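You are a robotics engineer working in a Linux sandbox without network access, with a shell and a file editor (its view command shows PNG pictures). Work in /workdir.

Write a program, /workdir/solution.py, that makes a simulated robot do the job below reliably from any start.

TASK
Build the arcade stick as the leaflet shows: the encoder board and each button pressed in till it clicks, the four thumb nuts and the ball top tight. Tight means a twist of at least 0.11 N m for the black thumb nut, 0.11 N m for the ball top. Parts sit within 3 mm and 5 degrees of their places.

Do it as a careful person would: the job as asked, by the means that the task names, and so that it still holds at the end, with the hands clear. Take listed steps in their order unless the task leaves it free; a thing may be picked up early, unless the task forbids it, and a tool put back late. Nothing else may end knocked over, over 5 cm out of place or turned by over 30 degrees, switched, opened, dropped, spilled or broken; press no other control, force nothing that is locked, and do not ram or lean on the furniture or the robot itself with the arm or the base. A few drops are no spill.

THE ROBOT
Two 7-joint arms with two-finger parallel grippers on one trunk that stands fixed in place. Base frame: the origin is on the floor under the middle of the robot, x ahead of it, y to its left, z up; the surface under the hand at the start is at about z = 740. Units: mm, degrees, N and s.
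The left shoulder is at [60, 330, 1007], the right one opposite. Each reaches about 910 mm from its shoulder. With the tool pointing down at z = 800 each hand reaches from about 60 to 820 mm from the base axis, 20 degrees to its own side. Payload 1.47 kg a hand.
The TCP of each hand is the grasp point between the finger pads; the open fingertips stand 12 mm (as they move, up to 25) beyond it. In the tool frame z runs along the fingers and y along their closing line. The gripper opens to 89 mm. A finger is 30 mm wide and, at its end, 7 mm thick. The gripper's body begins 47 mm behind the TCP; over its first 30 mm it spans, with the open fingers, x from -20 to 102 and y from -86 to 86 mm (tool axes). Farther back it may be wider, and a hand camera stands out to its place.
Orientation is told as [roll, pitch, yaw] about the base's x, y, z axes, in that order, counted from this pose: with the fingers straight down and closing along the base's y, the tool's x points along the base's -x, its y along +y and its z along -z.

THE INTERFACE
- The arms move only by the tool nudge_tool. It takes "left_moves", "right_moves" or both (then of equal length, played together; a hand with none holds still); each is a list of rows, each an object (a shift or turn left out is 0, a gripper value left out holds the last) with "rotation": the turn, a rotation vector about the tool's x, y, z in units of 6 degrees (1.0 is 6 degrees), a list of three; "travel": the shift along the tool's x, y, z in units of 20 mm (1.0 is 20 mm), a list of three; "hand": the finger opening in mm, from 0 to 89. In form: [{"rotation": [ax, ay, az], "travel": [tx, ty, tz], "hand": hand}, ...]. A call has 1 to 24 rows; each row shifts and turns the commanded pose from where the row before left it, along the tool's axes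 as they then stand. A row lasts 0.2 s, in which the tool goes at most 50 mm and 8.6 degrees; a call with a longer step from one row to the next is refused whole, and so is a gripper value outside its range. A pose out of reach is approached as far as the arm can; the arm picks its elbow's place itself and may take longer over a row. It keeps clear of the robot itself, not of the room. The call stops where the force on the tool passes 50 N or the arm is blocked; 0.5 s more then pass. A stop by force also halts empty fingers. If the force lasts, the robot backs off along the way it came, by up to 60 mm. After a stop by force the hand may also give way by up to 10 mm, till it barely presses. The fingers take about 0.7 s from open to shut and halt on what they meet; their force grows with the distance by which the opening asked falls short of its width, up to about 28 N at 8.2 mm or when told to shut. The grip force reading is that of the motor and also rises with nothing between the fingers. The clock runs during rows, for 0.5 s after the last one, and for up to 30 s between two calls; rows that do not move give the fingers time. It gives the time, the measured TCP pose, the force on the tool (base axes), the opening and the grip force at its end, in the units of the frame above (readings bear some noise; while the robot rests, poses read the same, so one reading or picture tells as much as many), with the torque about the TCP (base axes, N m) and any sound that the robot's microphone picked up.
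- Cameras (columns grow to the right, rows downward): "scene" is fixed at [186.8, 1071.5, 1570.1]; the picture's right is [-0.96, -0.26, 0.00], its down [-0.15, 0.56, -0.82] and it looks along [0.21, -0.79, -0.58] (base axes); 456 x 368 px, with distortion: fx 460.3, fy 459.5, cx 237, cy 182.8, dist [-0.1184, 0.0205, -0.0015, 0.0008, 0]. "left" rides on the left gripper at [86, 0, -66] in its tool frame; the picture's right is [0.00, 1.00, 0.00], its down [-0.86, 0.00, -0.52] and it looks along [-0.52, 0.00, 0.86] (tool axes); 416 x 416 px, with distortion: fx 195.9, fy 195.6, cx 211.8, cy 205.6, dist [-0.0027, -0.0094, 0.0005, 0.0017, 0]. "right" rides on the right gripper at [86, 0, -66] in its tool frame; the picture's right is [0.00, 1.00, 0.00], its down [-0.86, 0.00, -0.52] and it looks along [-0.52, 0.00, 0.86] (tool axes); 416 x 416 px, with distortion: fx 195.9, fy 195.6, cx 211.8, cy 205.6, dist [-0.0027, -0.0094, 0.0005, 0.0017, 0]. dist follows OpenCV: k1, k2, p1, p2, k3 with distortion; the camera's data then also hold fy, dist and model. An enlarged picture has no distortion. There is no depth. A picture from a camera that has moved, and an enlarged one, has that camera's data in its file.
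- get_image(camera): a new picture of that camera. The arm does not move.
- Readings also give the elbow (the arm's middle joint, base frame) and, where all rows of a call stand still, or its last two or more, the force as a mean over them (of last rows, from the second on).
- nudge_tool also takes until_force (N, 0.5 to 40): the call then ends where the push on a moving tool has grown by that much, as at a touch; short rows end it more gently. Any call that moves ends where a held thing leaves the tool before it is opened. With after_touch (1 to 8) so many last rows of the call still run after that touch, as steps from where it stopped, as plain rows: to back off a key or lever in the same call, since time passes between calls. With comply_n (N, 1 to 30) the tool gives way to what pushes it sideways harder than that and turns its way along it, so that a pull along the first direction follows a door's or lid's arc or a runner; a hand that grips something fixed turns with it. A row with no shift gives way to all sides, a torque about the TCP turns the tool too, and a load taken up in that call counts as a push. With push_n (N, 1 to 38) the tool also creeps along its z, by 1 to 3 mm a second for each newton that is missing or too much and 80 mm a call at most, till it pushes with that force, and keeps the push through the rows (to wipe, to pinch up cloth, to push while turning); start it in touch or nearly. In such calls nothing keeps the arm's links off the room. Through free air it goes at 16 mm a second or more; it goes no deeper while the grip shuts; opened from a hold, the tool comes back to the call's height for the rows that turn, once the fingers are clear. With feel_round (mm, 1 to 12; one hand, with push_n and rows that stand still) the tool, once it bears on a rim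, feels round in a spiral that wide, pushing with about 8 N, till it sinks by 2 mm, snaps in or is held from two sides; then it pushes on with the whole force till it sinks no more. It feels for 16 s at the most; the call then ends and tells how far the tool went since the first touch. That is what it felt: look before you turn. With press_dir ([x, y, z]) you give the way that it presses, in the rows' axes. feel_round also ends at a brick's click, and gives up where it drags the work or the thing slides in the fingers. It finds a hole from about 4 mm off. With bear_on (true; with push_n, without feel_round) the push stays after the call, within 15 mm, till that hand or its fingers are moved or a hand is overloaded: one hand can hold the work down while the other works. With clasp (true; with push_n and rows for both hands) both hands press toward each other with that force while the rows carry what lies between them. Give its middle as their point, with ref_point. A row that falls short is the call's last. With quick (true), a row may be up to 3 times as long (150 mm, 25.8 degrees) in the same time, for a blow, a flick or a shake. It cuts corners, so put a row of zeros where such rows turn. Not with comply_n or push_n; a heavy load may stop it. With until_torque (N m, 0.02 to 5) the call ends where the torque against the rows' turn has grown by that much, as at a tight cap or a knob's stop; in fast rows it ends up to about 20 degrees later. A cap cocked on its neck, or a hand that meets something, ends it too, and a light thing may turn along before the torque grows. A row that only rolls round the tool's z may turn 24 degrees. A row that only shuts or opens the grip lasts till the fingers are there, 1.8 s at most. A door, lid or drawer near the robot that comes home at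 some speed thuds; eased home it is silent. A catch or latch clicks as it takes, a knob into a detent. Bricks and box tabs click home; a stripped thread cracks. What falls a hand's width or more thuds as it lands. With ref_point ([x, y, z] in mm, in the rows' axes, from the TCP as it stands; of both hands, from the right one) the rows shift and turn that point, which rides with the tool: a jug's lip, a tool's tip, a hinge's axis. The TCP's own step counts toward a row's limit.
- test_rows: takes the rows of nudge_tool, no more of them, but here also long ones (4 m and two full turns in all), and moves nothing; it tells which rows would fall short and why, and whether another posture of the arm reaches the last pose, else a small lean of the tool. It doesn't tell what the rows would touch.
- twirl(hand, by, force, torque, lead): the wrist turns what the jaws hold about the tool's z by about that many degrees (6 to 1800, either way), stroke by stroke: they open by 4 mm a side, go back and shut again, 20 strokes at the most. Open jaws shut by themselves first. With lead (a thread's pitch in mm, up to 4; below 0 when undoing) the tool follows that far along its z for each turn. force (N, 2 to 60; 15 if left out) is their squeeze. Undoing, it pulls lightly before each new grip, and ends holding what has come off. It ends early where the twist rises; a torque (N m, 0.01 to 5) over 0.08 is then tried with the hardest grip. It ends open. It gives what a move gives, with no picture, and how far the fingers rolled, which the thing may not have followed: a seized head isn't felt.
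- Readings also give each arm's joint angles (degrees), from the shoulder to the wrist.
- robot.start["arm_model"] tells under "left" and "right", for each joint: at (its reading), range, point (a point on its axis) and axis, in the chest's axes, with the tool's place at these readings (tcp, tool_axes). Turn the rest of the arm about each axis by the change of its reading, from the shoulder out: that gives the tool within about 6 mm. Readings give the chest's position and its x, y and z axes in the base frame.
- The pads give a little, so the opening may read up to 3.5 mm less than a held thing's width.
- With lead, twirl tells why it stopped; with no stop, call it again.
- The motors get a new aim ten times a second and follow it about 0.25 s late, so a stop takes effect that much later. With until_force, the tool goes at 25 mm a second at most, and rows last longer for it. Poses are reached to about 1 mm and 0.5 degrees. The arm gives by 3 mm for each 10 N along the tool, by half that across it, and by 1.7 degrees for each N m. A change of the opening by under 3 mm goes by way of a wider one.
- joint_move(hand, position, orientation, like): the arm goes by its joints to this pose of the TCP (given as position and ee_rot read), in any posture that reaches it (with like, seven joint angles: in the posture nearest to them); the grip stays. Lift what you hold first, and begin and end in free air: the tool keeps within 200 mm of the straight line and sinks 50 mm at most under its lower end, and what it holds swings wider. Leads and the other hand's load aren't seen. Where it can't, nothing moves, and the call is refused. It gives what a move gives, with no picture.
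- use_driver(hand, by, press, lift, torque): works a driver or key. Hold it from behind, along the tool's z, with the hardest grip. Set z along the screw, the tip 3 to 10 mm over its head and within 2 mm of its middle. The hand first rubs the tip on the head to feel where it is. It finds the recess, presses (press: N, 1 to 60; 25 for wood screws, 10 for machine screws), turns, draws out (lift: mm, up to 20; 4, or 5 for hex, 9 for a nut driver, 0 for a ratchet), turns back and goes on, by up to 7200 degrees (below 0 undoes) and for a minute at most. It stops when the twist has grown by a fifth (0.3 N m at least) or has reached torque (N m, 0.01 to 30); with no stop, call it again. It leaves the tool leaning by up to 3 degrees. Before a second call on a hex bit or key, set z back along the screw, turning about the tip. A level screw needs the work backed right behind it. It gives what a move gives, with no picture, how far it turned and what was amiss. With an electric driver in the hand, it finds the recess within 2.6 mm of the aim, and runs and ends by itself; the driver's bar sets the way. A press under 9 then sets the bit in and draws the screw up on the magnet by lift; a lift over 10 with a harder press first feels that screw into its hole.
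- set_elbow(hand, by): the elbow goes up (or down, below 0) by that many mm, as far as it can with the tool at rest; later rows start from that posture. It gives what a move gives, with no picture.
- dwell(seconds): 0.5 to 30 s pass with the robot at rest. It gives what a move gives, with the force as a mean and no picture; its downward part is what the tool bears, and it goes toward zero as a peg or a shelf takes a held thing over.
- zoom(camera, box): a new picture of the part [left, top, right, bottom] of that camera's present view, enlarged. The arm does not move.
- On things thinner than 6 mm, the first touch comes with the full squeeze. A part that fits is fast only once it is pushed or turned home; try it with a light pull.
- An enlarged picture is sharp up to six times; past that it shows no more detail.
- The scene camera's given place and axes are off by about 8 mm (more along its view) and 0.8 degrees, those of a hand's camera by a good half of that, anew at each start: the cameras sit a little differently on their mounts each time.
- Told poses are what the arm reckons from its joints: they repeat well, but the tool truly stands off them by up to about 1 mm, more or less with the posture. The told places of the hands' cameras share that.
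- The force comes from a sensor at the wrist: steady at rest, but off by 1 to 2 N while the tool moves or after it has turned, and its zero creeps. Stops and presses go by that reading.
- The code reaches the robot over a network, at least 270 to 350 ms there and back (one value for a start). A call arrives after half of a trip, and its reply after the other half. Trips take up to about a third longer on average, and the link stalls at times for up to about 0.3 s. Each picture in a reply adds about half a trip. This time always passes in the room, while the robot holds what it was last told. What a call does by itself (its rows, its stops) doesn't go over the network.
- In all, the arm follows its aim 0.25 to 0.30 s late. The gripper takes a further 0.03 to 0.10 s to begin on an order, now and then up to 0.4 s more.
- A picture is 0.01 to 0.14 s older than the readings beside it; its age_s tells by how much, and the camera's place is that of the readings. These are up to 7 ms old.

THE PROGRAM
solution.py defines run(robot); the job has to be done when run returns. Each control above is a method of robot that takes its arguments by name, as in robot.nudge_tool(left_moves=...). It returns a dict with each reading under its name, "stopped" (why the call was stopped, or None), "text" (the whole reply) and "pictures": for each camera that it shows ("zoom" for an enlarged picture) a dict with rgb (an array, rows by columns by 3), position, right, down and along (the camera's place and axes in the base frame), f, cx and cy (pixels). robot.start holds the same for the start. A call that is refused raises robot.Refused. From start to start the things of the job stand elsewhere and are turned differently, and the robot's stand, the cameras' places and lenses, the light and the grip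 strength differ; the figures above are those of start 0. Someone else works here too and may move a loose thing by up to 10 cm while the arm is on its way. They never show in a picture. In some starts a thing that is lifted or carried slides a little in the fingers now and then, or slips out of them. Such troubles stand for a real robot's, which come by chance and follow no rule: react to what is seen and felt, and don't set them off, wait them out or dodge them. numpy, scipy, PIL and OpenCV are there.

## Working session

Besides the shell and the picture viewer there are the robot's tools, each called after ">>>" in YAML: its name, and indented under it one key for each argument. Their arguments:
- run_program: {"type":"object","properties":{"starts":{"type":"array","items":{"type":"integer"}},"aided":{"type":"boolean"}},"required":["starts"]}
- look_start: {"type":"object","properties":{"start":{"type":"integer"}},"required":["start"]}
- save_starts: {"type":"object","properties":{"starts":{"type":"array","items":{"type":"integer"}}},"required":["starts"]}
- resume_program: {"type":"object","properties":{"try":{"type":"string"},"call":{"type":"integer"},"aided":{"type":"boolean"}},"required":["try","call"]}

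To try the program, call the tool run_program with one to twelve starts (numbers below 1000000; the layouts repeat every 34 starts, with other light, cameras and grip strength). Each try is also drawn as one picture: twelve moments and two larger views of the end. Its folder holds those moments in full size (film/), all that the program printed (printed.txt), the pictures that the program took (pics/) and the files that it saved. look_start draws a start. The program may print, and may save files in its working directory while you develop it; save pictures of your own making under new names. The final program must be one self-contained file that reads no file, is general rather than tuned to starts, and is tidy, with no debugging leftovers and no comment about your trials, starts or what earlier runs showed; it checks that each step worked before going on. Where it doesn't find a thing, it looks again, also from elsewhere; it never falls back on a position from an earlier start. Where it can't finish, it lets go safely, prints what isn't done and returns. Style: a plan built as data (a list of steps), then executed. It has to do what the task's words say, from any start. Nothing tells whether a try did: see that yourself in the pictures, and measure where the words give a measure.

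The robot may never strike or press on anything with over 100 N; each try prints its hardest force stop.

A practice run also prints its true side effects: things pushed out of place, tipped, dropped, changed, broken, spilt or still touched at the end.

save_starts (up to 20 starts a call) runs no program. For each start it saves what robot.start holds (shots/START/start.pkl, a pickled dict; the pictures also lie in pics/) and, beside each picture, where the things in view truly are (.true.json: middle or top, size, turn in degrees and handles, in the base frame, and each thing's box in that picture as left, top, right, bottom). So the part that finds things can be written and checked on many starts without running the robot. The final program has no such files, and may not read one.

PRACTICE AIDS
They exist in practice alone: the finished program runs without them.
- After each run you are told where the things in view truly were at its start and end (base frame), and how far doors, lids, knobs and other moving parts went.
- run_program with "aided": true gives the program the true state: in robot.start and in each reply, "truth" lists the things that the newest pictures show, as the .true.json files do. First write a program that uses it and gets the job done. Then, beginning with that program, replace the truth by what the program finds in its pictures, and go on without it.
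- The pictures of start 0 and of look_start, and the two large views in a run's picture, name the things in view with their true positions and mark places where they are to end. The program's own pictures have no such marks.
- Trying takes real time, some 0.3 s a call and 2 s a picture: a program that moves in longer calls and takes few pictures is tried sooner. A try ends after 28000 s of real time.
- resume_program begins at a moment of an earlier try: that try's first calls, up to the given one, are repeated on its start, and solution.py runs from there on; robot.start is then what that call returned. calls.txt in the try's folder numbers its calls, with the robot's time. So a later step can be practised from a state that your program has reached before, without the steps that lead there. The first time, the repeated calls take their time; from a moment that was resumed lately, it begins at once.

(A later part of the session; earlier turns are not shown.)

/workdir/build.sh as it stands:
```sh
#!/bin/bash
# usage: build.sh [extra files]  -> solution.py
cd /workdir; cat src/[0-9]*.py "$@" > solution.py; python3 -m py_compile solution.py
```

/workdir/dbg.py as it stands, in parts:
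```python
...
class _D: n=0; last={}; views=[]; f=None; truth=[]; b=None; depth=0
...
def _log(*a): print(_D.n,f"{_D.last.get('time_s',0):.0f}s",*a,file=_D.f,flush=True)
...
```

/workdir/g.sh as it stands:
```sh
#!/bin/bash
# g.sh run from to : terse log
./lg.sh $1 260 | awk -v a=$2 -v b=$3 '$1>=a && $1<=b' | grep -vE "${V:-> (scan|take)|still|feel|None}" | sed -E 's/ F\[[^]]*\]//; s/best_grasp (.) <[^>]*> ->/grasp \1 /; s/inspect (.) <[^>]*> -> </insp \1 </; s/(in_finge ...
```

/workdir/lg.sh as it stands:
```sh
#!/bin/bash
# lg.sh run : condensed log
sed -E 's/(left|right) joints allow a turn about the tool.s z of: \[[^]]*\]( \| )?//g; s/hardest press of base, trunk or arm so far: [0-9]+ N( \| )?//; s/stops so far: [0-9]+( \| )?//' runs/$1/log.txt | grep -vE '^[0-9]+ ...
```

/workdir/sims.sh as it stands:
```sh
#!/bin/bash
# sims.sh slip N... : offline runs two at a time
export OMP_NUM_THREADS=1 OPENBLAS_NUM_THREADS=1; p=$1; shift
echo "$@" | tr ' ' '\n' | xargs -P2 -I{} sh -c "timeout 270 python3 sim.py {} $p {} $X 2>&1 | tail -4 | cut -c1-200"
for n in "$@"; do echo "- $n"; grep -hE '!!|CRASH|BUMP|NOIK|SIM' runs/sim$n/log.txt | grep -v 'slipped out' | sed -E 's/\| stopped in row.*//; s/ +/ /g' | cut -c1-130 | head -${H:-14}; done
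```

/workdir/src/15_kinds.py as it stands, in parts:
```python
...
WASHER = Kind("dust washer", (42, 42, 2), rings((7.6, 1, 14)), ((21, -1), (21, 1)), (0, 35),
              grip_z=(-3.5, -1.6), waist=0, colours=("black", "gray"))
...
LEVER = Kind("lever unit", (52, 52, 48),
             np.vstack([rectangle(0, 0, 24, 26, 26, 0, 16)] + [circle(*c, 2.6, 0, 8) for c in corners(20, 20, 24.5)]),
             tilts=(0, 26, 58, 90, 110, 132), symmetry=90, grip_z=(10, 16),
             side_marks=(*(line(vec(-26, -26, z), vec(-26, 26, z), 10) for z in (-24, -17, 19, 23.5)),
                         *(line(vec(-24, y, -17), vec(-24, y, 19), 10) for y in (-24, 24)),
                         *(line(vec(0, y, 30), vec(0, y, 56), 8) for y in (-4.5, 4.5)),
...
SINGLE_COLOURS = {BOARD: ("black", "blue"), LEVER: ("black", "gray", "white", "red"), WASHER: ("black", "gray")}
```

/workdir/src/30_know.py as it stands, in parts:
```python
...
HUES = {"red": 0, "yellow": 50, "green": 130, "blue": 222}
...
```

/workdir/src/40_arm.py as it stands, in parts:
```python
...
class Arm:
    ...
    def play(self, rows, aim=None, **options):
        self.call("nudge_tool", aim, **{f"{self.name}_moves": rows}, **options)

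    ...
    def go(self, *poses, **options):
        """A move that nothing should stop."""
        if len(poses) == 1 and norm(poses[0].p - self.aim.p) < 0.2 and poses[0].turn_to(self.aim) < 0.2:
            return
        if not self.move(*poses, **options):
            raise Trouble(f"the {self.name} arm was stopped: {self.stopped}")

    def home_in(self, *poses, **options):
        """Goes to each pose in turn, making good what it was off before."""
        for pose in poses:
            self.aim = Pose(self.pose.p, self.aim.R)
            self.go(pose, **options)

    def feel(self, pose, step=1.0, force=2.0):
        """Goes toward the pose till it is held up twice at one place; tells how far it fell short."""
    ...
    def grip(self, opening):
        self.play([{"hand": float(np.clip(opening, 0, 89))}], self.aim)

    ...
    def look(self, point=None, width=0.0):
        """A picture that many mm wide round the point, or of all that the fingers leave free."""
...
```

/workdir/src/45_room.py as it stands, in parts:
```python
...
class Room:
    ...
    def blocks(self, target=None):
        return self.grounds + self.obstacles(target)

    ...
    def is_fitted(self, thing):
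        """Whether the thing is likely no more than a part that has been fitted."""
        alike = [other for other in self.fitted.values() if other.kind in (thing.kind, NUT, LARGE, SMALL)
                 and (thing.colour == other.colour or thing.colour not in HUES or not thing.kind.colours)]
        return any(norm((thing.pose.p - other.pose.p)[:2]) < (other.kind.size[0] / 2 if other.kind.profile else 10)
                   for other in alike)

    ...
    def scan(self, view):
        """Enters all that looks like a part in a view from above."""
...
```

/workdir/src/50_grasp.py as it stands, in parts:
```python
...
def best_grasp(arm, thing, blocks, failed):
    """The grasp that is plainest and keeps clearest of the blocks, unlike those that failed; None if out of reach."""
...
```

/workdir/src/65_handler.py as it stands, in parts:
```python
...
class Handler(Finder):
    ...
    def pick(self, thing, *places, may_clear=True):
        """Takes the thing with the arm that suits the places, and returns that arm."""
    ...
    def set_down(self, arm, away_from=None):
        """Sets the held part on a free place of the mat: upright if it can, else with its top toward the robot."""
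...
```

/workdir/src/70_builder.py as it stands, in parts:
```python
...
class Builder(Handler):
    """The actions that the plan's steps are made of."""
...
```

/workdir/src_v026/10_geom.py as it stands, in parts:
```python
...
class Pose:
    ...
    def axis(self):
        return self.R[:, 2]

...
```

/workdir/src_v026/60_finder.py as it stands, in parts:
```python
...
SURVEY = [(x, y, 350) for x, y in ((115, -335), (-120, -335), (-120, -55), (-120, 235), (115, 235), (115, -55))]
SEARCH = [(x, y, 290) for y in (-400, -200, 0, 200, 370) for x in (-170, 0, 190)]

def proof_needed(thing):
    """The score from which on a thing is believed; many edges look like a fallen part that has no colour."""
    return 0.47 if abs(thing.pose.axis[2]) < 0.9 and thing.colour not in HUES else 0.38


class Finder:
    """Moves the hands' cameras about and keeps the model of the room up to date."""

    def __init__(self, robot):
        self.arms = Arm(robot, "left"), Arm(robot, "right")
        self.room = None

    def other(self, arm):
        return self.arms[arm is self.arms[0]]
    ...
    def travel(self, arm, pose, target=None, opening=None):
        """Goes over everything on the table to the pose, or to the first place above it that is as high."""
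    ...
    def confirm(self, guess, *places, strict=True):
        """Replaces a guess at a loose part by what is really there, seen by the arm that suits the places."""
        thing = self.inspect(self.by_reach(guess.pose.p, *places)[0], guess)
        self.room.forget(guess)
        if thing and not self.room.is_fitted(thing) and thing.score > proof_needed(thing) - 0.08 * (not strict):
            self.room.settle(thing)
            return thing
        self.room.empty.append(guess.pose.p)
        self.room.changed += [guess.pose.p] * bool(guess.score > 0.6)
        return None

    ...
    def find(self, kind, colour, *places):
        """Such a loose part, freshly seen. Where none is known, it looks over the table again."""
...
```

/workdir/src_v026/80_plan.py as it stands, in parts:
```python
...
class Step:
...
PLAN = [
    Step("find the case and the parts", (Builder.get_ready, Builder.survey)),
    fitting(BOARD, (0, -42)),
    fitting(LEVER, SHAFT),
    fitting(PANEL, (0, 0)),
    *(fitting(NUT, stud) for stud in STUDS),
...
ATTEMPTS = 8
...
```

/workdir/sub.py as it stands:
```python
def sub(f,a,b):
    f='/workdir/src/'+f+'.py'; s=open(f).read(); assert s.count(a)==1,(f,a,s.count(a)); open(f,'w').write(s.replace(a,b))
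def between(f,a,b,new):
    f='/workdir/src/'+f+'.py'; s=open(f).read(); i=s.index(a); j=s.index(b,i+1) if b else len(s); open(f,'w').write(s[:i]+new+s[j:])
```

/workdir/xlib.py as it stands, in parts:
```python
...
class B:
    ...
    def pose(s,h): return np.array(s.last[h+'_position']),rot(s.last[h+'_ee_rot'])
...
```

>>> run_program:
  starts: [20,27,31,1,18,30]
  aided: true

```text
start 20: the program ran to its end; ended at 927 s after 340 calls; force stops 0; side effects: none; picture: runs/027_start20/film.png
truly, at the start (base frame, mm): lever unit middle [533.0, -150.0, 797.0], turned -90.0 degrees; button panel middle [408.0, 345.0, 774.0], turned 0.0 degrees; shaft sleeve middle [271.0, -220.0, 767.0], turned 157.0 degrees; dust washer middle [286.0, -55.0, 764.0], turned -90.0 degrees; encoder board middle [621.0, -263.0, 751.0], turned -5.0 degrees; black thumb nut middle [269.0, 327.0, 758.0], turned 82.0 degrees; black thumb nut middle [560.0, 105.0, 758.0], turned -26.0 degrees; black thumb nut middle [206.0, -119.0, 747.0], turned 173.0 degrees; black thumb nut middle [545.0, 241.0, 758.0], turned -175.0 degrees; large button middle [259.0, 37.0, 764.0], turned 164.0 degrees; large button middle [447.0, -113.0, 764.0], turned 116.0 degrees; large button middle [568.0, -80.0, 764.0], turned -94.0 degrees; large button middle [360.0, -343.0, 764.0], turned 126.0 degrees; large button middle [483.0, -303.0, 764.0], turned -96.0 degrees; large button middle [470.0, -200.0, 764.0], turned -10.0 degrees; large button middle [324.0, -217.0, 764.0], turned -137.0 degrees
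truly, at the end (base frame, mm): lever unit middle [429.0, 133.0, 802.0], turned 90.0 degrees; button panel middle [433.0, 55.0, 807.0], turned -90.0 degrees; shaft sleeve middle [271.0, -220.0, 767.0], turned 157.0 degrees; dust washer middle [294.0, -145.0, 752.0], turned -90.0 degrees; encoder board middle [433.0, 13.0, 767.0], turned 90.0 degrees; black thumb nut middle [269.0, 327.0, 758.0], turned 82.0 degrees; black thumb nut middle [560.0, 105.0, 758.0], turned -26.0 degrees; black thumb nut middle [206.0, -119.0, 747.0], turned 173.0 degrees; black thumb nut middle [545.0, 241.0, 758.0], turned -175.0 degrees; large button middle [259.0, 37.0, 764.0], turned 164.0 degrees; large button middle [447.0, -113.0, 764.0], turned 116.0 degrees; large button middle [568.0, -80.0, 764.0], turned -94.0 degrees; large button middle [360.0, -343.0, 764.0], turned 126.0 degrees; large button middle [483.0, -303.0, 764.0], turned -96.0 degrees; large button middle [470.0, -200.0, 764.0], turned -10.0 degrees; large button middle [324.0, -217.0, 764.0], turned -137.0 degrees

start 27: the program ran to its end; ended at 691 s after 304 calls; force stops 0; side effects: none; picture: runs/027_start27/film.png
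truly, at the start (base frame, mm): lever unit middle [583.0, -200.0, 797.0], turned -90.0 degrees; button panel middle [458.0, 295.0, 774.0], turned 0.0 degrees; shaft sleeve middle [608.0, -69.0, 767.0], turned -3.0 degrees; dust washer middle [336.0, -105.0, 764.0], turned -90.0 degrees; encoder board middle [683.0, -257.0, 749.0], turned 156.0 degrees; black thumb nut middle [433.0, 197.0, 758.0], turned 166.0 degrees; black thumb nut middle [272.0, 212.0, 747.0], turned -164.0 degrees; black thumb nut middle [308.0, 12.0, 758.0], turned -87.0 degrees; black thumb nut middle [311.0, 158.0, 758.0], turned 134.0 degrees; large button middle [318.0, -174.0, 764.0], turned -164.0 degrees; large button middle [654.0, -385.0, 755.0], turned 94.0 degrees; large button middle [514.0, -339.0, 764.0], turned 3.0 degrees; large button middle [450.0, -324.0, 764.0], turned -11.0 degrees; large button middle [501.0, -424.0, 753.0], turned -96.0 degrees; large button middle [391.0, -230.0, 764.0], turned -34.0 degrees; large button middle [560.0, -279.0, 764.0], turned -157.0 degrees
truly, at the end (base frame, mm): lever unit middle [479.0, 83.0, 802.0], turned -90.0 degrees; button panel middle [483.0, 5.0, 807.0], turned -90.0 degrees; shaft sleeve middle [608.0, -69.0, 767.0], turned -3.0 degrees; dust washer middle [456.0, -188.0, 752.0], turned -105.0 degrees; encoder board middle [483.0, -37.0, 767.0], turned -90.0 degrees; black thumb nut middle [433.0, 197.0, 758.0], turned 166.0 degrees; black thumb nut middle [272.0, 212.0, 747.0], turned -164.0 degrees; black thumb nut middle [308.0, 12.0, 758.0], turned -87.0 degrees; black thumb nut middle [311.0, 158.0, 758.0], turned 134.0 degrees; large button middle [318.0, -174.0, 764.0], turned -164.0 degrees; large button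 middle [654.0, -385.0, 755.0], turned 94.0 degrees; large button middle [514.0, -339.0, 764.0], turned 3.0 degrees; large button middle [450.0, -324.0, 764.0], turned -11.0 degrees; large button middle [501.0, -424.0, 753.0], turned -96.0 degrees; large button middle [391.0, -230.0, 764.0], turned -34.0 degrees; large button middle [560.0, -279.0, 764.0], turned -157.0 degrees

start 31: the program ran to its end; ended at 2256 s after 604 calls; force stops 1, the hardest at 50 N; side effects: none; picture: runs/027_start31/film.png
truly, at the start (base frame, mm): lever unit middle [583.0, -150.0, 797.0], turned -90.0 degrees; button panel middle [458.0, 345.0, 774.0], turned 0.0 degrees; shaft sleeve middle [534.0, 235.0, 767.0], turned 80.0 degrees; dust washer middle [336.0, -55.0, 764.0], turned -90.0 degrees; encoder board middle [678.0, -225.0, 749.0], turned -161.0 degrees; black thumb nut middle [599.0, 243.0, 758.0], turned -54.0 degrees; black thumb nut middle [303.0, -121.0, 758.0], turned 126.0 degrees; black thumb nut middle [311.0, 289.0, 758.0], turned -22.0 degrees; black thumb nut middle [432.0, 209.0, 758.0], turned -105.0 degrees; large button middle [295.0, -341.0, 764.0], turned -178.0 degrees; large button middle [555.0, -242.0, 764.0], turned 96.0 degrees; large button middle [361.0, -206.0, 764.0], turned -126.0 degrees; large button middle [357.0, -133.0, 764.0], turned 88.0 degrees; large button middle [296.0, -170.0, 764.0], turned -88.0 degrees; large button middle [609.0, -81.0, 764.0], turned 165.0 degrees; large button middle [588.0, -320.0, 764.0], turned -106.0 degrees
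truly, at the end (base frame, mm): lever unit middle [482.0, 133.0, 802.0], turned -88.0 degrees; button panel middle [489.0, 56.0, 807.0], turned -88.0 degrees; shaft sleeve middle [534.0, 235.0, 767.0], turned 80.0 degrees; dust washer middle [392.0, 239.0, 752.0], turned -89.0 degrees; encoder board middle [491.0, 14.0, 767.0], turned -88.0 degrees; black thumb nut middle [599.0, 243.0, 758.0], turned -54.0 degrees; black thumb nut middle [303.0, -121.0, 758.0], turned 126.0 degrees; black thumb nut middle [311.0, 289.0, 758.0], turned -22.0 degrees; black thumb nut middle [441.0, 196.0, 759.0], turned 144.0 degrees; large button middle [295.0, -341.0, 764.0], turned -178.0 degrees; large button middle [555.0, -242.0, 764.0], turned 96.0 degrees; large button middle [362.0, -206.0, 764.0], turned -126.0 degrees; large button middle [357.0, -133.0, 764.0], turned 88.0 degrees; large button middle [296.0, -170.0, 764.0], turned -88.0 degrees; large button middle [609.0, -81.0, 764.0], turned 165.0 degrees; large button middle [588.0, -320.0, 764.0], turned -106.0 degrees

start 1: the program ran to its end; ended at 715 s after 309 calls; force stops 0; side effects: none; picture: runs/027_start1/film.png
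truly, at the start (base frame, mm): lever unit middle [527.0, -146.0, 797.0], turned -161.0 degrees; button panel middle [458.0, 345.0, 774.0], turned 0.0 degrees; shaft sleeve middle [526.0, 227.0, 767.0], turned -7.0 degrees; dust washer middle [336.0, -55.0, 764.0], turned -90.0 degrees; encoder board middle [609.0, -333.0, 753.0], turned -126.0 degrees; black thumb nut middle [279.0, 277.0, 747.0], turned 163.0 degrees; black thumb nut middle [368.0, 27.0, 758.0], turned 77.0 degrees; black thumb nut middle [314.0, 51.0, 758.0], turned 88.0 degrees; black thumb nut middle [325.0, -134.0, 758.0], turned 131.0 degrees; large button middle [609.0, -28.0, 764.0], turned 14.0 degrees; large button middle [388.0, -258.0, 764.0], turned -94.0 degrees; large button middle [626.0, -213.0, 764.0], turned 163.0 degrees; large button middle [534.0, -227.0, 764.0], turned -16.0 degrees; large button middle [454.0, -379.0, 753.0], turned -35.0 degrees; large button middle [429.0, -315.0, 764.0], turned 127.0 degrees; large button middle [261.0, -229.0, 755.0], turned 122.0 degrees
truly, at the end (base frame, mm): lever unit middle [479.0, 133.0, 802.0], turned -180.0 degrees; button panel middle [483.0, 56.0, 807.0], turned -90.0 degrees; shaft sleeve middle [526.0, 227.0, 767.0], turned -7.0 degrees; dust washer middle [441.0, -200.0, 752.0], turned -75.0 degrees; encoder board middle [483.0, 13.0, 767.0], turned -90.0 degrees; black thumb nut middle [279.0, 277.0, 747.0], turned 163.0 degrees; black thumb nut middle [368.0, 27.0, 758.0], turned 77.0 degrees; black thumb nut middle [314.0, 51.0, 758.0], turned 88.0 degrees; black thumb nut middle [325.0, -134.0, 758.0], turned 131.0 degrees; large button middle [609.0, -28.0, 764.0], turned 14.0 degrees; large button middle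 [388.0, -258.0, 764.0], turned -94.0 degrees; large button middle [626.0, -213.0, 764.0], turned 163.0 degrees; large button middle [534.0, -227.0, 764.0], turned -16.0 degrees; large button middle [454.0, -379.0, 753.0], turned -35.0 degrees; large button middle [429.0, -315.0, 764.0], turned 127.0 degrees; large button middle [261.0, -229.0, 755.0], turned 122.0 degrees

start 18: the program ran to its end; ended at 704 s after 316 calls; force stops 0; side effects: none; picture: runs/027_start18/film.png
truly, at the start (base frame, mm): lever unit middle [612.0, -176.0, 786.0], turned 5.0 degrees; button panel middle [408.0, 395.0, 774.0], turned 0.0 degrees; shaft sleeve middle [507.0, -119.0, 767.0], turned -6.0 degrees; dust washer middle [286.0, -5.0, 764.0], turned -90.0 degrees; encoder board middle [536.0, -225.0, 765.0], turned -90.0 degrees; black thumb nut middle [262.0, 124.0, 758.0], turned 38.0 degrees; black thumb nut middle [272.0, 87.0, 758.0], turned -146.0 degrees; black thumb nut middle [206.0, -83.0, 747.0], turned 115.0 degrees; black thumb nut middle [564.0, 146.0, 758.0], turned -106.0 degrees; large button middle [340.0, -302.0, 764.0], turned -33.0 degrees; large button middle [531.0, -70.0, 764.0], turned -113.0 degrees; large button middle [458.0, -80.0, 764.0], turned -90.0 degrees; large button middle [379.0, -227.0, 764.0], turned -59.0 degrees; large button middle [253.0, -172.0, 764.0], turned -89.0 degrees; large button middle [335.0, -84.0, 764.0], turned 98.0 degrees; large button middle [259.0, -247.0, 764.0], turned 36.0 degrees
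truly, at the end (base frame, mm): lever unit middle [429.0, 183.0, 802.0], turned -90.0 degrees; button panel middle [434.0, 104.0, 807.0], turned -90.0 degrees; shaft sleeve middle [507.0, -119.0, 767.0], turned -6.0 degrees; dust washer middle [329.0, -168.0, 752.0], turned -72.0 degrees; encoder board middle [433.0, 63.0, 767.0], turned -90.0 degrees; black thumb nut middle [262.0, 124.0, 758.0], turned 38.0 degrees; black thumb nut middle [272.0, 87.0, 758.0], turned -146.0 degrees; black thumb nut middle [206.0, -83.0, 747.0], turned 115.0 degrees; black thumb nut middle [564.0, 146.0, 758.0], turned -106.0 degrees; large button middle [340.0, -302.0, 764.0], turned -33.0 degrees; large button middle [531.0, -70.0, 764.0], turned -113.0 degrees; large button middle [458.0, -80.0, 764.0], turned -90.0 degrees; large button middle [379.0, -227.0, 764.0], turned -59.0 degrees; large button middle [253.0, -172.0, 764.0], turned -89.0 degrees; large button middle [335.0, -84.0, 764.0], turned 98.0 degrees; large button middle [259.0, -247.0, 764.0], turned 36.0 degrees

start 30: the program ran to its end; ended at 826 s after 354 calls; force stops 0; side effects: none; picture: runs/027_start30/film.png
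truly, at the start (base frame, mm): lever unit middle [533.0, -100.0, 797.0], turned -90.0 degrees; button panel middle [408.0, 395.0, 774.0], turned 0.0 degrees; shaft sleeve middle [548.0, -19.0, 767.0], turned 97.0 degrees; dust washer middle [286.0, -5.0, 764.0], turned -90.0 degrees; encoder board middle [536.0, -225.0, 765.0], turned -90.0 degrees; black thumb nut middle [244.0, 312.0, 758.0], turned -117.0 degrees; black thumb nut middle [359.0, -55.0, 758.0], turned 8.0 degrees; black thumb nut middle [227.0, -97.0, 747.0], turned -26.0 degrees; black thumb nut middle [254.0, 60.0, 758.0], turned -179.0 degrees; large button middle [332.0, -109.0, 764.0], turned 110.0 degrees; large button middle [398.0, -194.0, 764.0], turned 159.0 degrees; large button middle [468.0, -139.0, 764.0], turned 96.0 degrees; large button middle [253.0, -154.0, 764.0], turned 92.0 degrees; large button middle [415.0, -293.0, 764.0], turned -34.0 degrees; large button middle [615.0, -183.0, 753.0], turned 30.0 degrees; large button middle [342.0, -323.0, 753.0], turned -76.0 degrees
truly, at the end (base frame, mm): lever unit middle [429.0, 184.0, 802.0], turned 0.0 degrees; button panel middle [433.0, 106.0, 807.0], turned -90.0 degrees; shaft sleeve middle [548.0, -19.0, 767.0], turned 97.0 degrees; dust washer middle [472.0, -58.0, 752.0], turned -89.0 degrees; encoder board middle [433.0, 63.0, 767.0], turned -90.0 degrees; black thumb nut middle [244.0, 312.0, 758.0], turned -117.0 degrees; black thumb nut middle [359.0, -55.0, 758.0], turned 8.0 degrees; black thumb nut middle [254.0, 60.0, 758.0], turned -179.0 degrees; large button middle [336.0, -100.0, 764.0], turned 128.0 degrees; large button middle [398.0, -194.0, 764.0], turned 159.0 degrees; large button middle [468.0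, -139.0, 764.0], turned 96.0 degrees; large button middle [253.0, -154.0, 764.0], turned 92.0 degrees; large button middle [415.0, -293.0, 764.0], turned -34.0 degrees; large button middle [615.0, -183.0, 753.0], turned 30.0 degrees; large button middle [342.0, -323.0, 753.0], turned -76.0 degrees; large button middle [539.0, -324.0, 753.0], turned 147.0 degrees
```

```bash
cd /workdir; for s in 20 27 31 1 18 30; do echo "== $s"; grep -E '!!|force on the tool' runs/027_start$s/log.txt | sed -E 's/ [0-9]+s !!//; s/fit the //; s/ at \([^)]*\)//; s/the //g; s/OFFSET.* ([0-9.]{3})[0-9]* *\]/OFF \1/' | cut -c1-90 | tr '\n' ';'; echo; done
```

```text
== 20
151 TIPPED 120;240 OFF 11.;252 button panel: panel did not lie flat;284 WOK;294 fingers did not close on dust washer;308 fingers did not close on dust washer;321 fingers did not close on dust washer;335 fingers did not close on dust washer;340 arcade stick is built;
== 27
102 TIPPED 60;191 OFF 12.;203 button panel: panel did not lie flat;210 button panel: panel did not lie flat;242 WOK;255 fingers did not close on dust washer;276 WOK;286 fingers did not close on dust washer;299 fingers did not close on dust washer;304 arcade stick is built;
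== 31
103 TIPPED 60;124 lever unit: something is in lever unit's way;173 lever unit: way to lever unit is blocked;293 lever unit: fingers did not close on lever unit;504 OFF 11.;516 button panel: panel did not lie flat;549 WOK;559 2165s    nudge_tool stopped in row 1 (left hand): force on tool passed its limit at 50;559 fingers did not close on dust washer;573 fingers did not close on dust washer;586 fingers did not close on dust washer;599 fingers did not close on dust washer;604 arcade stick is built;
== 1
103 TIPPED 60;192 OFF 11.;204 button panel: panel did not lie flat;211 button panel: panel did not lie flat;243 WOK;252 dust washer is no longer where it was seen;276 WOK;293 WOK;305 dust washer has slipped out of fingers;309 arcade stick is built;
== 18
115 TIPPED 300;209 OFF 10.;221 button panel: panel did not lie flat;253 WOK;263 fingers did not close on dust washer;284 WOK;301 WOK;311 fingers did not close on dust washer;316 arcade stick is built;
== 30
101 TIPPED 120;139 lever unit: lever unit has slid in fingers;263 OFF 11.;300 WOK;307 dust washer is no longer where it was seen;323 fingers did not close on dust washer;336 fingers did not close on dust washer;349 fingers did not close on dust washer;354 arcade stick is built;
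```

```bash
cd /workdir && V="scan|still|recover|REFUSED|None  *$" W=150 ./g.sh 027_start31 103 470 | grep -v feel | head -50; grep -E "^12[0-4] " runs/027_start31/log.txt | cut -c1-170
```

```text
103 266s !! TIPPED 60
103 266s ===== lever unit at (-4, 78) cpu 72
110 294s insp R <red lever [340.4 -244.9 782.5] t52 0.39> TRUE[unit [8.4 16.1 6.5] t121] 
110 294s grasp R G([351.5 -221.8 802.7]y63.3t52 c2.2 gap18.7 o63) 
117 314s take R <red lever [340.4 -244.9 782.5] t52 1.00> 52 -> None o=52.4
118 316s > carry R [479. 133.5 843.7]y90.5t0
122 325s in_fingers v122 <red lever [481.4 128.6 808.5] t29 0.37> TRUE[unit [2.4 13.6 9.5] t149] 
124 329s !! lever unit at (-4, 78): something is in the lever unit's way
124 329s > set_down R
124 329s > carry R [377.4 231. 837.9]y150.0t0
134 345s > move_case [483.1 55.4 805.9]y0.2t0
141 382s insp L <red lever [378.6 224.7 787. ] t128 0.30> TRUE[unit [-17.4 13.7 11. ] t120] 
147 411s insp L <red lever [381.4 221.4 786.1] t119 0.55> TRUE[unit [-14.6 10.4 10.1] t120] 
147 411s grasp L G([396.9 209.2 801.1]y143.8t29 c23.7 gap2.3 o63) 
147 411s grasp R G([396.9 209.2 801.1]y143.8t29 c23.6 gap2.3 o63) 
154 428s take L <red lever [381.4 221.4 786.1] t119 1.00> 52 -> None o=52.0
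155 430s > set_down L
155 430s > carry L [372.5 222.1 830.3]y60.0t0
170 479s insp L <red lever [369.3 227.2 788.2] t123 0.53> TRUE[unit [9.3 17.2 11.2] t122] 
170 479s grasp L G([349.2 189.3 782.3]y62.1t0 c18.8 gap0.2 o16) 
170 479s grasp R G([349.2 189.3 782.3]y-117.9t0 c19.0 gap0.2 o16) 
173 487s !! lever unit at (-4, 78): the way to the lever unit is blocked
178 496s > move_case [483.2 55.3 805.9]y0.2t0
287 1108s insp R <gray lever [425. -49.1 781.2] t1 0.32> 
287 1108s grasp R G([424.4 -48.6 813.8]y-89.2t1 c0.2 gap5.1 o63) 
293 1121s !! lever unit at (-4, 78): the fingers did not close on the lever unit
297 1127s > move_case [489.6 55.9 805.9]y2.3t0
303 1166s insp R <gray lever [435.2 -51.9 779.4] t3 0.32> 
400 1845s insp L <red lever [370.6 227. 786.4] t124 0.32> TRUE[unit [10.6 17. 9.4] t122] 
400 1845s grasp L G([358.1 197. 791.9]y-113.0t34 c33.0 gap1.3 o59) 
400 1845s grasp R G([358.1 197. 791.9]y-113.0t34 c32.8 gap1.3 o59) 
408 1862s take L <red lever [370.6 227. 786.4] t124 1.00> 52 -> None o=52.9
409 1864s > set_down L
409 1864s > carry L [357.1 203. 829. ]y-150.0t0
419 1883s insp L <red lever [378.4 213.7 776.9] t90 0.52> TRUE[unit [19.4 9.7 -0.1] t90] 
419 1883s grasp L G([353.1 200.4 789.9]y-152.2t55 c10.1 gap5.8 o63) 
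419 1883s grasp R G([353.1 200.4 789.9]y-152.2t55 c10.1 gap5.8 o63) 
426 1900s take L <red lever [378.4 213.7 776.9] t90 1.00> 52 -> None o=52.0
427 1902s > set_down L
427 1902s > carry L [384.5 226.9 834.1]y-120.0t35
438 1925s insp L <white lever [377.7 214.6 774.9] t0 0.67> TRUE[unit [0.7 -0.4 -22.1] t0] 
438 1925s grasp L G([377.7 214.6 807.5]y150.2t0 c0.4 gap12.7 o63) 
445 1940s take L <white lever [377.7 214.6 774.9] t0 1.00> 52 -> None o=52.0
446 1942s > carry L [483. 133.5 844.2]y-177.9t0
449 1949s in_fingers v449 <white lever [481.8 133.7 811.4] t1 0.75> TRUE[unit [-0.2 -0.3 -21.6] t0] 
460 1970s insp L <white lever [481.9 133. 779.9] t0 0.60> TRUE[unit [-0.1 0. -22.1] t0] 
462 1974s > move_case [489.3 55.7 805.9]y2.3t0
462 1974s ===== button panel at (0, 0) cpu 1286
466 1980s insp L <gray button [458.4 346. 773.8] t0 0.94> TRUE[panel [0.4 0. -0.2] t0] 

122 325s in_fingers v122 <red lever [479.4 133.1 812.3] t1 1.00> -> <red lever [481.4 128.6 808.5] t29 0.37> TRUE[unit [ 2.4 13.6  9.5] t149] 
124 329s feel R [479.  133.5 833.7]y90.5t0 -> 8.67  at [-0.6  1.3  8.7] F[-0.2, -1.3, -1.1] j3=11
124 329s !! fit the lever unit at (-4, 78): something is in the lever unit's way
124 329s > recover 
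124 329s > set_down R
124 329s > carry R [377.4 231.  837.9]y150.0t0
```

```bash
cd /workdir && export OMP_NUM_THREADS=1 OPENBLAS_NUM_THREADS=1 && cat > e.py <<'E'
from sub import *
sub('15_kinds','tilts=(0, 26, 58, 90, 110, 132)','tilts=(0, 26, 58, 90, 108, 124)')
sub('60_finder','''        if thing and not self.room.is_fitted(thing) and thing.score > proof_needed(thing) - 0.08 * (not strict):''',
'''        if thing and not self.room.is_fitted(thing) and thing.score > proof_needed(thing, strict):''')
between('60_finder','def proof_needed','class Finder','''def proof_needed(thing, strict):
    """The score from which on a thing is believed; many edges look like a fallen part that has no colour."""
    needed = 0.47 if abs(thing.pose.axis[2]) < 0.9 and thing.colour not in HUES else 0.38
    return needed - 0.08 * bool(thing.kind.profile and not strict)


''')
E
python3 e.py; grep -n "proof_needed" src/*; cat > x_w.py <<'E'

# practice only: flat washer with a light grip
_rng=np.random.default_rng()
class _S: v=None
def _pu(a,thing,width):
    v=_S.v; z=a.pose.p[2]
    if v=='c': a.home_in(a.pose+Z*1.3)
    if v=='b': a.play([{},{},{'hand':39.}],push_n=5)
    elif v=='e':
        for o in (47,43.5,40): a.grip(o)
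    else: a.grip({'d':37}.get(v,39))
    o1,z1,start=a.opening,a.pose.p[2],a.pose
    a.go(a.aim+Z*8,step=2); o2=a.opening; f=_D.last[a.name+'_finger_force']
    v_=a.look(thing.pose.p,90); tr=[(t['centre'][2],t['tilt']) for t in _D.truth or [] if 'washer' in t['name']]
    _log(f'!! WTEST {v} {a.name[0]} z{z:.1f} {z1-z:.1f} o {o1} {o2} f{f} roll{np.degrees(start.R[2,1]):.2f} {tr} v{v_.n}')
    a.go(start+Z*1,step=2); a.grip(53); a.go(a.aim+Z*10,step=3)
def _w(b,step):
    b.scan(*SURVEY[2]); b.scan(*SURVEY[5]); b.scan(*SURVEY[1])
    b.set_down(b.pick(b.find(WASHER,'')))
    t=b.find(WASHER,''); a=min(b.arms,key=lambda a:a.parked); g=best_grasp(a,t,b.room.blocks(t),[])
    b.travel(a,g.pose+Z*10,t,53)
    for _S.v in list(_rng.permutation(list('abcde')))+list(_rng.permutation(list('abcde'))):
        a.home_in(g.pose+Z*6,step=10); a.feel(g.pose,step=2.5,force=3); _pu(a,t,42)
PLAN[0].actions=(Builder.get_ready,)
PLAN[1:]=[Step('washer test',(_w,))]
SINGLE_LEVELS={k:v for k,v in SINGLE_LEVELS.items() if k in(WASHER,LEVER)}; SINGLE_COLOURS={}; ATTEMPTS=1; SEARCH[:]=[SEARCH[0],SEARCH[4],SEARCH[-1]]
E
X=x_w.py H=4 ./sims.sh 0 20; ./build.sh dbg.py x_w.py
```

```text
src/60_finder.py:10:def proof_needed(thing, strict):
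src/60_finder.py:191:        if thing and not self.room.is_fitted(thing) and thing.score > proof_needed(thing, strict):
20 7s sim 228s unseated: ['lever unit', 'button panel', 'shaft sleeve', 'dust washer', 'encoder board', 'thumb nut', 'thumb nut', 'thumb nut', 'thumb nut', 'large button', 'large button', 'large butto
- 20
77 120s !! WTEST c l z774.4 1.3 o 42.0 42.0 f0.0 roll0.00 [(np.float64(760.0000000000001), 0)] v77
87 132s !! WTEST e l z774.4 0.0 o 42.0 42.0 f0.0 roll0.00 [(np.float64(759.9999999999999), 0)] v87
95 143s !! WTEST d l z774.4 0.0 o 42.0 42.0 f0.0 roll0.00 [(np.float64(760.0), 0)] v95
103 153s !! WTEST b l z774.4 -2.0 o 42.0 42.0 f0.0 roll0.00 [(np.float64(759.9999999999999), 0)] v103
```

```bash
cd /workdir && sed -i "s/tr=\[(t\['centre'\]\[2\],t\['tilt'\])/tr=[(round(norm((vec(*t['centre'])-a.pose.p)[:2])),t['centre'][2],t['tilt'])/" x_w.py && grep -c "round(norm" x_w.py && X=x_w.py H=1 ./sims.sh 0 20 | tail -1; ./build.sh dbg.py x_w.py
```

```text
1
76 120s !! WTEST b l z774.4 -2.0 o 42.0 42.0 f0.0 roll0.00 [(0, np.float64(759.9999999999999), 0)] v76
```

>>> run_program:
  starts: [20,31,30,27,18]
  aided: true

```text
start 20: the program ran to its end; ended at 263 s after 159 calls; force stops 0; side effects: none; picture: runs/028_start20/film.png
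truly, at the start (base frame, mm): lever unit middle [533.0, -150.0, 797.0], turned -90.0 degrees; button panel middle [408.0, 345.0, 774.0], turned 0.0 degrees; shaft sleeve middle [271.0, -220.0, 767.0], turned 157.0 degrees; dust washer middle [286.0, -55.0, 764.0], turned -90.0 degrees; encoder board middle [621.0, -263.0, 751.0], turned -5.0 degrees; black thumb nut middle [269.0, 327.0, 758.0], turned 82.0 degrees; black thumb nut middle [560.0, 105.0, 758.0], turned -26.0 degrees; black thumb nut middle [206.0, -119.0, 747.0], turned 173.0 degrees; black thumb nut middle [545.0, 241.0, 758.0], turned -175.0 degrees; large button middle [259.0, 37.0, 764.0], turned 164.0 degrees; large button middle [447.0, -113.0, 764.0], turned 116.0 degrees; large button middle [568.0, -80.0, 764.0], turned -94.0 degrees; large button middle [360.0, -343.0, 764.0], turned 126.0 degrees; large button middle [483.0, -303.0, 764.0], turned -96.0 degrees; large button middle [470.0, -200.0, 764.0], turned -10.0 degrees; large button middle [324.0, -217.0, 764.0], turned -137.0 degrees
truly, at the end (base frame, mm): lever unit middle [533.0, -150.0, 797.0], turned -90.0 degrees; button panel middle [408.0, 345.0, 774.0], turned 0.0 degrees; shaft sleeve middle [271.0, -220.0, 767.0], turned 157.0 degrees; dust washer middle [297.0, -137.0, 752.0], turned -75.0 degrees; encoder board middle [621.0, -263.0, 751.0], turned -5.0 degrees; black thumb nut middle [269.0, 327.0, 758.0], turned 82.0 degrees; black thumb nut middle [560.0, 105.0, 758.0], turned -26.0 degrees; black thumb nut middle [206.0, -119.0, 747.0], turned 173.0 degrees; black thumb nut middle [545.0, 241.0, 758.0], turned -175.0 degrees; large button middle [259.0, 37.0, 764.0], turned 164.0 degrees; large button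 middle [447.0, -113.0, 764.0], turned 116.0 degrees; large button middle [568.0, -80.0, 764.0], turned -94.0 degrees; large button middle [360.0, -343.0, 764.0], turned 126.0 degrees; large button middle [483.0, -303.0, 764.0], turned -96.0 degrees; large button middle [470.0, -200.0, 764.0], turned -10.0 degrees; large button middle [324.0, -217.0, 764.0], turned -137.0 degrees

start 31: the program ran to its end; ended at 274 s after 160 calls; force stops 0; side effects: none; picture: runs/028_start31/film.png
truly, at the start (base frame, mm): lever unit middle [583.0, -150.0, 797.0], turned -90.0 degrees; button panel middle [458.0, 345.0, 774.0], turned 0.0 degrees; shaft sleeve middle [534.0, 235.0, 767.0], turned 80.0 degrees; dust washer middle [336.0, -55.0, 764.0], turned -90.0 degrees; encoder board middle [678.0, -225.0, 749.0], turned -161.0 degrees; black thumb nut middle [599.0, 243.0, 758.0], turned -54.0 degrees; black thumb nut middle [303.0, -121.0, 758.0], turned 126.0 degrees; black thumb nut middle [311.0, 289.0, 758.0], turned -22.0 degrees; black thumb nut middle [432.0, 209.0, 758.0], turned -105.0 degrees; large button middle [295.0, -341.0, 764.0], turned -178.0 degrees; large button middle [555.0, -242.0, 764.0], turned 96.0 degrees; large button middle [361.0, -206.0, 764.0], turned -126.0 degrees; large button middle [357.0, -133.0, 764.0], turned 88.0 degrees; large button middle [296.0, -170.0, 764.0], turned -88.0 degrees; large button middle [609.0, -81.0, 764.0], turned 165.0 degrees; large button middle [588.0, -320.0, 764.0], turned -106.0 degrees
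truly, at the end (base frame, mm): lever unit middle [583.0, -150.0, 797.0], turned -90.0 degrees; button panel middle [458.0, 345.0, 774.0], turned 0.0 degrees; shaft sleeve middle [534.0, 235.0, 767.0], turned 80.0 degrees; dust washer middle [427.0, -122.0, 752.0], turned -90.0 degrees; encoder board middle [678.0, -225.0, 749.0], turned -161.0 degrees; black thumb nut middle [599.0, 243.0, 758.0], turned -54.0 degrees; black thumb nut middle [303.0, -121.0, 758.0], turned 126.0 degrees; black thumb nut middle [311.0, 289.0, 758.0], turned -22.0 degrees; black thumb nut middle [432.0, 209.0, 758.0], turned -105.0 degrees; large button middle [295.0, -341.0, 764.0], turned -178.0 degrees; large button middle [555.0, -242.0, 764.0], turned 96.0 degrees; large button middle [361.0, -206.0, 764.0], turned -126.0 degrees; large button middle [357.0, -133.0, 764.0], turned 88.0 degrees; large button middle [296.0, -170.0, 764.0], turned -88.0 degrees; large button middle [609.0, -81.0, 764.0], turned 165.0 degrees; large button middle [588.0, -320.0, 764.0], turned -106.0 degrees

start 30: the program ran to its end; ended at 278 s after 160 calls; force stops 0; side effects: none; picture: runs/028_start30/film.png
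truly, at the start (base frame, mm): lever unit middle [533.0, -100.0, 797.0], turned -90.0 degrees; button panel middle [408.0, 395.0, 774.0], turned 0.0 degrees; shaft sleeve middle [548.0, -19.0, 767.0], turned 97.0 degrees; dust washer middle [286.0, -5.0, 764.0], turned -90.0 degrees; encoder board middle [536.0, -225.0, 765.0], turned -90.0 degrees; black thumb nut middle [244.0, 312.0, 758.0], turned -117.0 degrees; black thumb nut middle [359.0, -55.0, 758.0], turned 8.0 degrees; black thumb nut middle [227.0, -97.0, 747.0], turned -26.0 degrees; black thumb nut middle [254.0, 60.0, 758.0], turned -179.0 degrees; large button middle [332.0, -109.0, 764.0], turned 110.0 degrees; large button middle [398.0, -194.0, 764.0], turned 159.0 degrees; large button middle [468.0, -139.0, 764.0], turned 96.0 degrees; large button middle [253.0, -154.0, 764.0], turned 92.0 degrees; large button middle [415.0, -293.0, 764.0], turned -34.0 degrees; large button middle [615.0, -183.0, 753.0], turned 30.0 degrees; large button middle [342.0, -323.0, 753.0], turned -76.0 degrees
truly, at the end (base frame, mm): lever unit middle [533.0, -100.0, 797.0], turned -90.0 degrees; button panel middle [408.0, 395.0, 774.0], turned 0.0 degrees; shaft sleeve middle [548.0, -19.0, 767.0], turned 97.0 degrees; dust washer middle [407.0, -103.0, 752.0], turned -76.0 degrees; encoder board middle [536.0, -225.0, 765.0], turned -90.0 degrees; black thumb nut middle [244.0, 312.0, 758.0], turned -117.0 degrees; black thumb nut middle [359.0, -55.0, 758.0], turned 8.0 degrees; black thumb nut middle [254.0, 60.0, 758.0], turned -179.0 degrees; large button middle [332.0, -109.0, 764.0], turned 110.0 degrees; large button middle [398.0, -194.0, 764.0], turned 159.0 degrees; large button middle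 [468.0, -139.0, 764.0], turned 96.0 degrees; large button middle [253.0, -154.0, 764.0], turned 92.0 degrees; large button middle [415.0, -293.0, 764.0], turned -34.0 degrees; large button middle [615.0, -183.0, 753.0], turned 30.0 degrees; large button middle [342.0, -323.0, 753.0], turned -76.0 degrees; large button middle [539.0, -324.0, 753.0], turned 147.0 degrees

start 27: the program ran to its end; ended at 256 s after 157 calls; force stops 0; side effects: none; picture: runs/028_start27/film.png
truly, at the start (base frame, mm): lever unit middle [583.0, -200.0, 797.0], turned -90.0 degrees; button panel middle [458.0, 295.0, 774.0], turned 0.0 degrees; shaft sleeve middle [608.0, -69.0, 767.0], turned -3.0 degrees; dust washer middle [336.0, -105.0, 764.0], turned -90.0 degrees; encoder board middle [683.0, -257.0, 749.0], turned 156.0 degrees; black thumb nut middle [433.0, 197.0, 758.0], turned 166.0 degrees; black thumb nut middle [272.0, 212.0, 747.0], turned -164.0 degrees; black thumb nut middle [308.0, 12.0, 758.0], turned -87.0 degrees; black thumb nut middle [311.0, 158.0, 758.0], turned 134.0 degrees; large button middle [318.0, -174.0, 764.0], turned -164.0 degrees; large button middle [654.0, -385.0, 755.0], turned 94.0 degrees; large button middle [514.0, -339.0, 764.0], turned 3.0 degrees; large button middle [450.0, -324.0, 764.0], turned -11.0 degrees; large button middle [501.0, -424.0, 753.0], turned -96.0 degrees; large button middle [391.0, -230.0, 764.0], turned -34.0 degrees; large button middle [560.0, -279.0, 764.0], turned -157.0 degrees
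truly, at the end (base frame, mm): lever unit middle [583.0, -200.0, 797.0], turned -90.0 degrees; button panel middle [458.0, 295.0, 774.0], turned 0.0 degrees; shaft sleeve middle [608.0, -69.0, 767.0], turned -3.0 degrees; dust washer middle [461.0, -188.0, 752.0], turned -105.0 degrees; encoder board middle [683.0, -257.0, 749.0], turned 156.0 degrees; black thumb nut middle [433.0, 197.0, 758.0], turned 166.0 degrees; black thumb nut middle [272.0, 212.0, 747.0], turned -164.0 degrees; black thumb nut middle [308.0, 12.0, 758.0], turned -87.0 degrees; black thumb nut middle [311.0, 158.0, 758.0], turned 134.0 degrees; large button middle [318.0, -174.0, 764.0], turned -164.0 degrees; large button middle [654.0, -385.0, 755.0], turned 94.0 degrees; large button middle [514.0, -339.0, 764.0], turned 3.0 degrees; large button middle [450.0, -324.0, 764.0], turned -11.0 degrees; large button middle [501.0, -424.0, 753.0], turned -96.0 degrees; large button middle [391.0, -230.0, 764.0], turned -34.0 degrees; large button middle [560.0, -279.0, 764.0], turned -157.0 degrees

start 18: the program ran to its end; ended at 273 s after 161 calls; force stops 0; side effects: none; picture: runs/028_start18/film.png
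truly, at the start (base frame, mm): lever unit middle [612.0, -176.0, 786.0], turned 5.0 degrees; button panel middle [408.0, 395.0, 774.0], turned 0.0 degrees; shaft sleeve middle [507.0, -119.0, 767.0], turned -6.0 degrees; dust washer middle [286.0, -5.0, 764.0], turned -90.0 degrees; encoder board middle [536.0, -225.0, 765.0], turned -90.0 degrees; black thumb nut middle [262.0, 124.0, 758.0], turned 38.0 degrees; black thumb nut middle [272.0, 87.0, 758.0], turned -146.0 degrees; black thumb nut middle [206.0, -83.0, 747.0], turned 115.0 degrees; black thumb nut middle [564.0, 146.0, 758.0], turned -106.0 degrees; large button middle [340.0, -302.0, 764.0], turned -33.0 degrees; large button middle [531.0, -70.0, 764.0], turned -113.0 degrees; large button middle [458.0, -80.0, 764.0], turned -90.0 degrees; large button middle [379.0, -227.0, 764.0], turned -59.0 degrees; large button middle [253.0, -172.0, 764.0], turned -89.0 degrees; large button middle [335.0, -84.0, 764.0], turned 98.0 degrees; large button middle [259.0, -247.0, 764.0], turned 36.0 degrees
truly, at the end (base frame, mm): lever unit middle [612.0, -176.0, 786.0], turned 5.0 degrees; button panel middle [408.0, 395.0, 774.0], turned 0.0 degrees; shaft sleeve middle [507.0, -119.0, 767.0], turned -6.0 degrees; dust washer middle [331.0, -167.0, 752.0], turned -73.0 degrees; encoder board middle [536.0, -225.0, 765.0], turned -90.0 degrees; black thumb nut middle [262.0, 124.0, 758.0], turned 38.0 degrees; black thumb nut middle [272.0, 87.0, 758.0], turned -146.0 degrees; black thumb nut middle [206.0, -83.0, 747.0], turned 115.0 degrees; black thumb nut middle [564.0, 146.0, 758.0], turned -106.0 degrees; large button middle [340.0, -302.0, 764.0], turned -33.0 degrees; large button middle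 [531.0, -70.0, 764.0], turned -113.0 degrees; large button middle [458.0, -80.0, 764.0], turned -90.0 degrees; large button middle [379.0, -227.0, 764.0], turned -59.0 degrees; large button middle [253.0, -172.0, 764.0], turned -89.0 degrees; large button middle [335.0, -84.0, 764.0], turned 98.0 degrees; large button middle [259.0, -247.0, 764.0], turned 36.0 degrees
```

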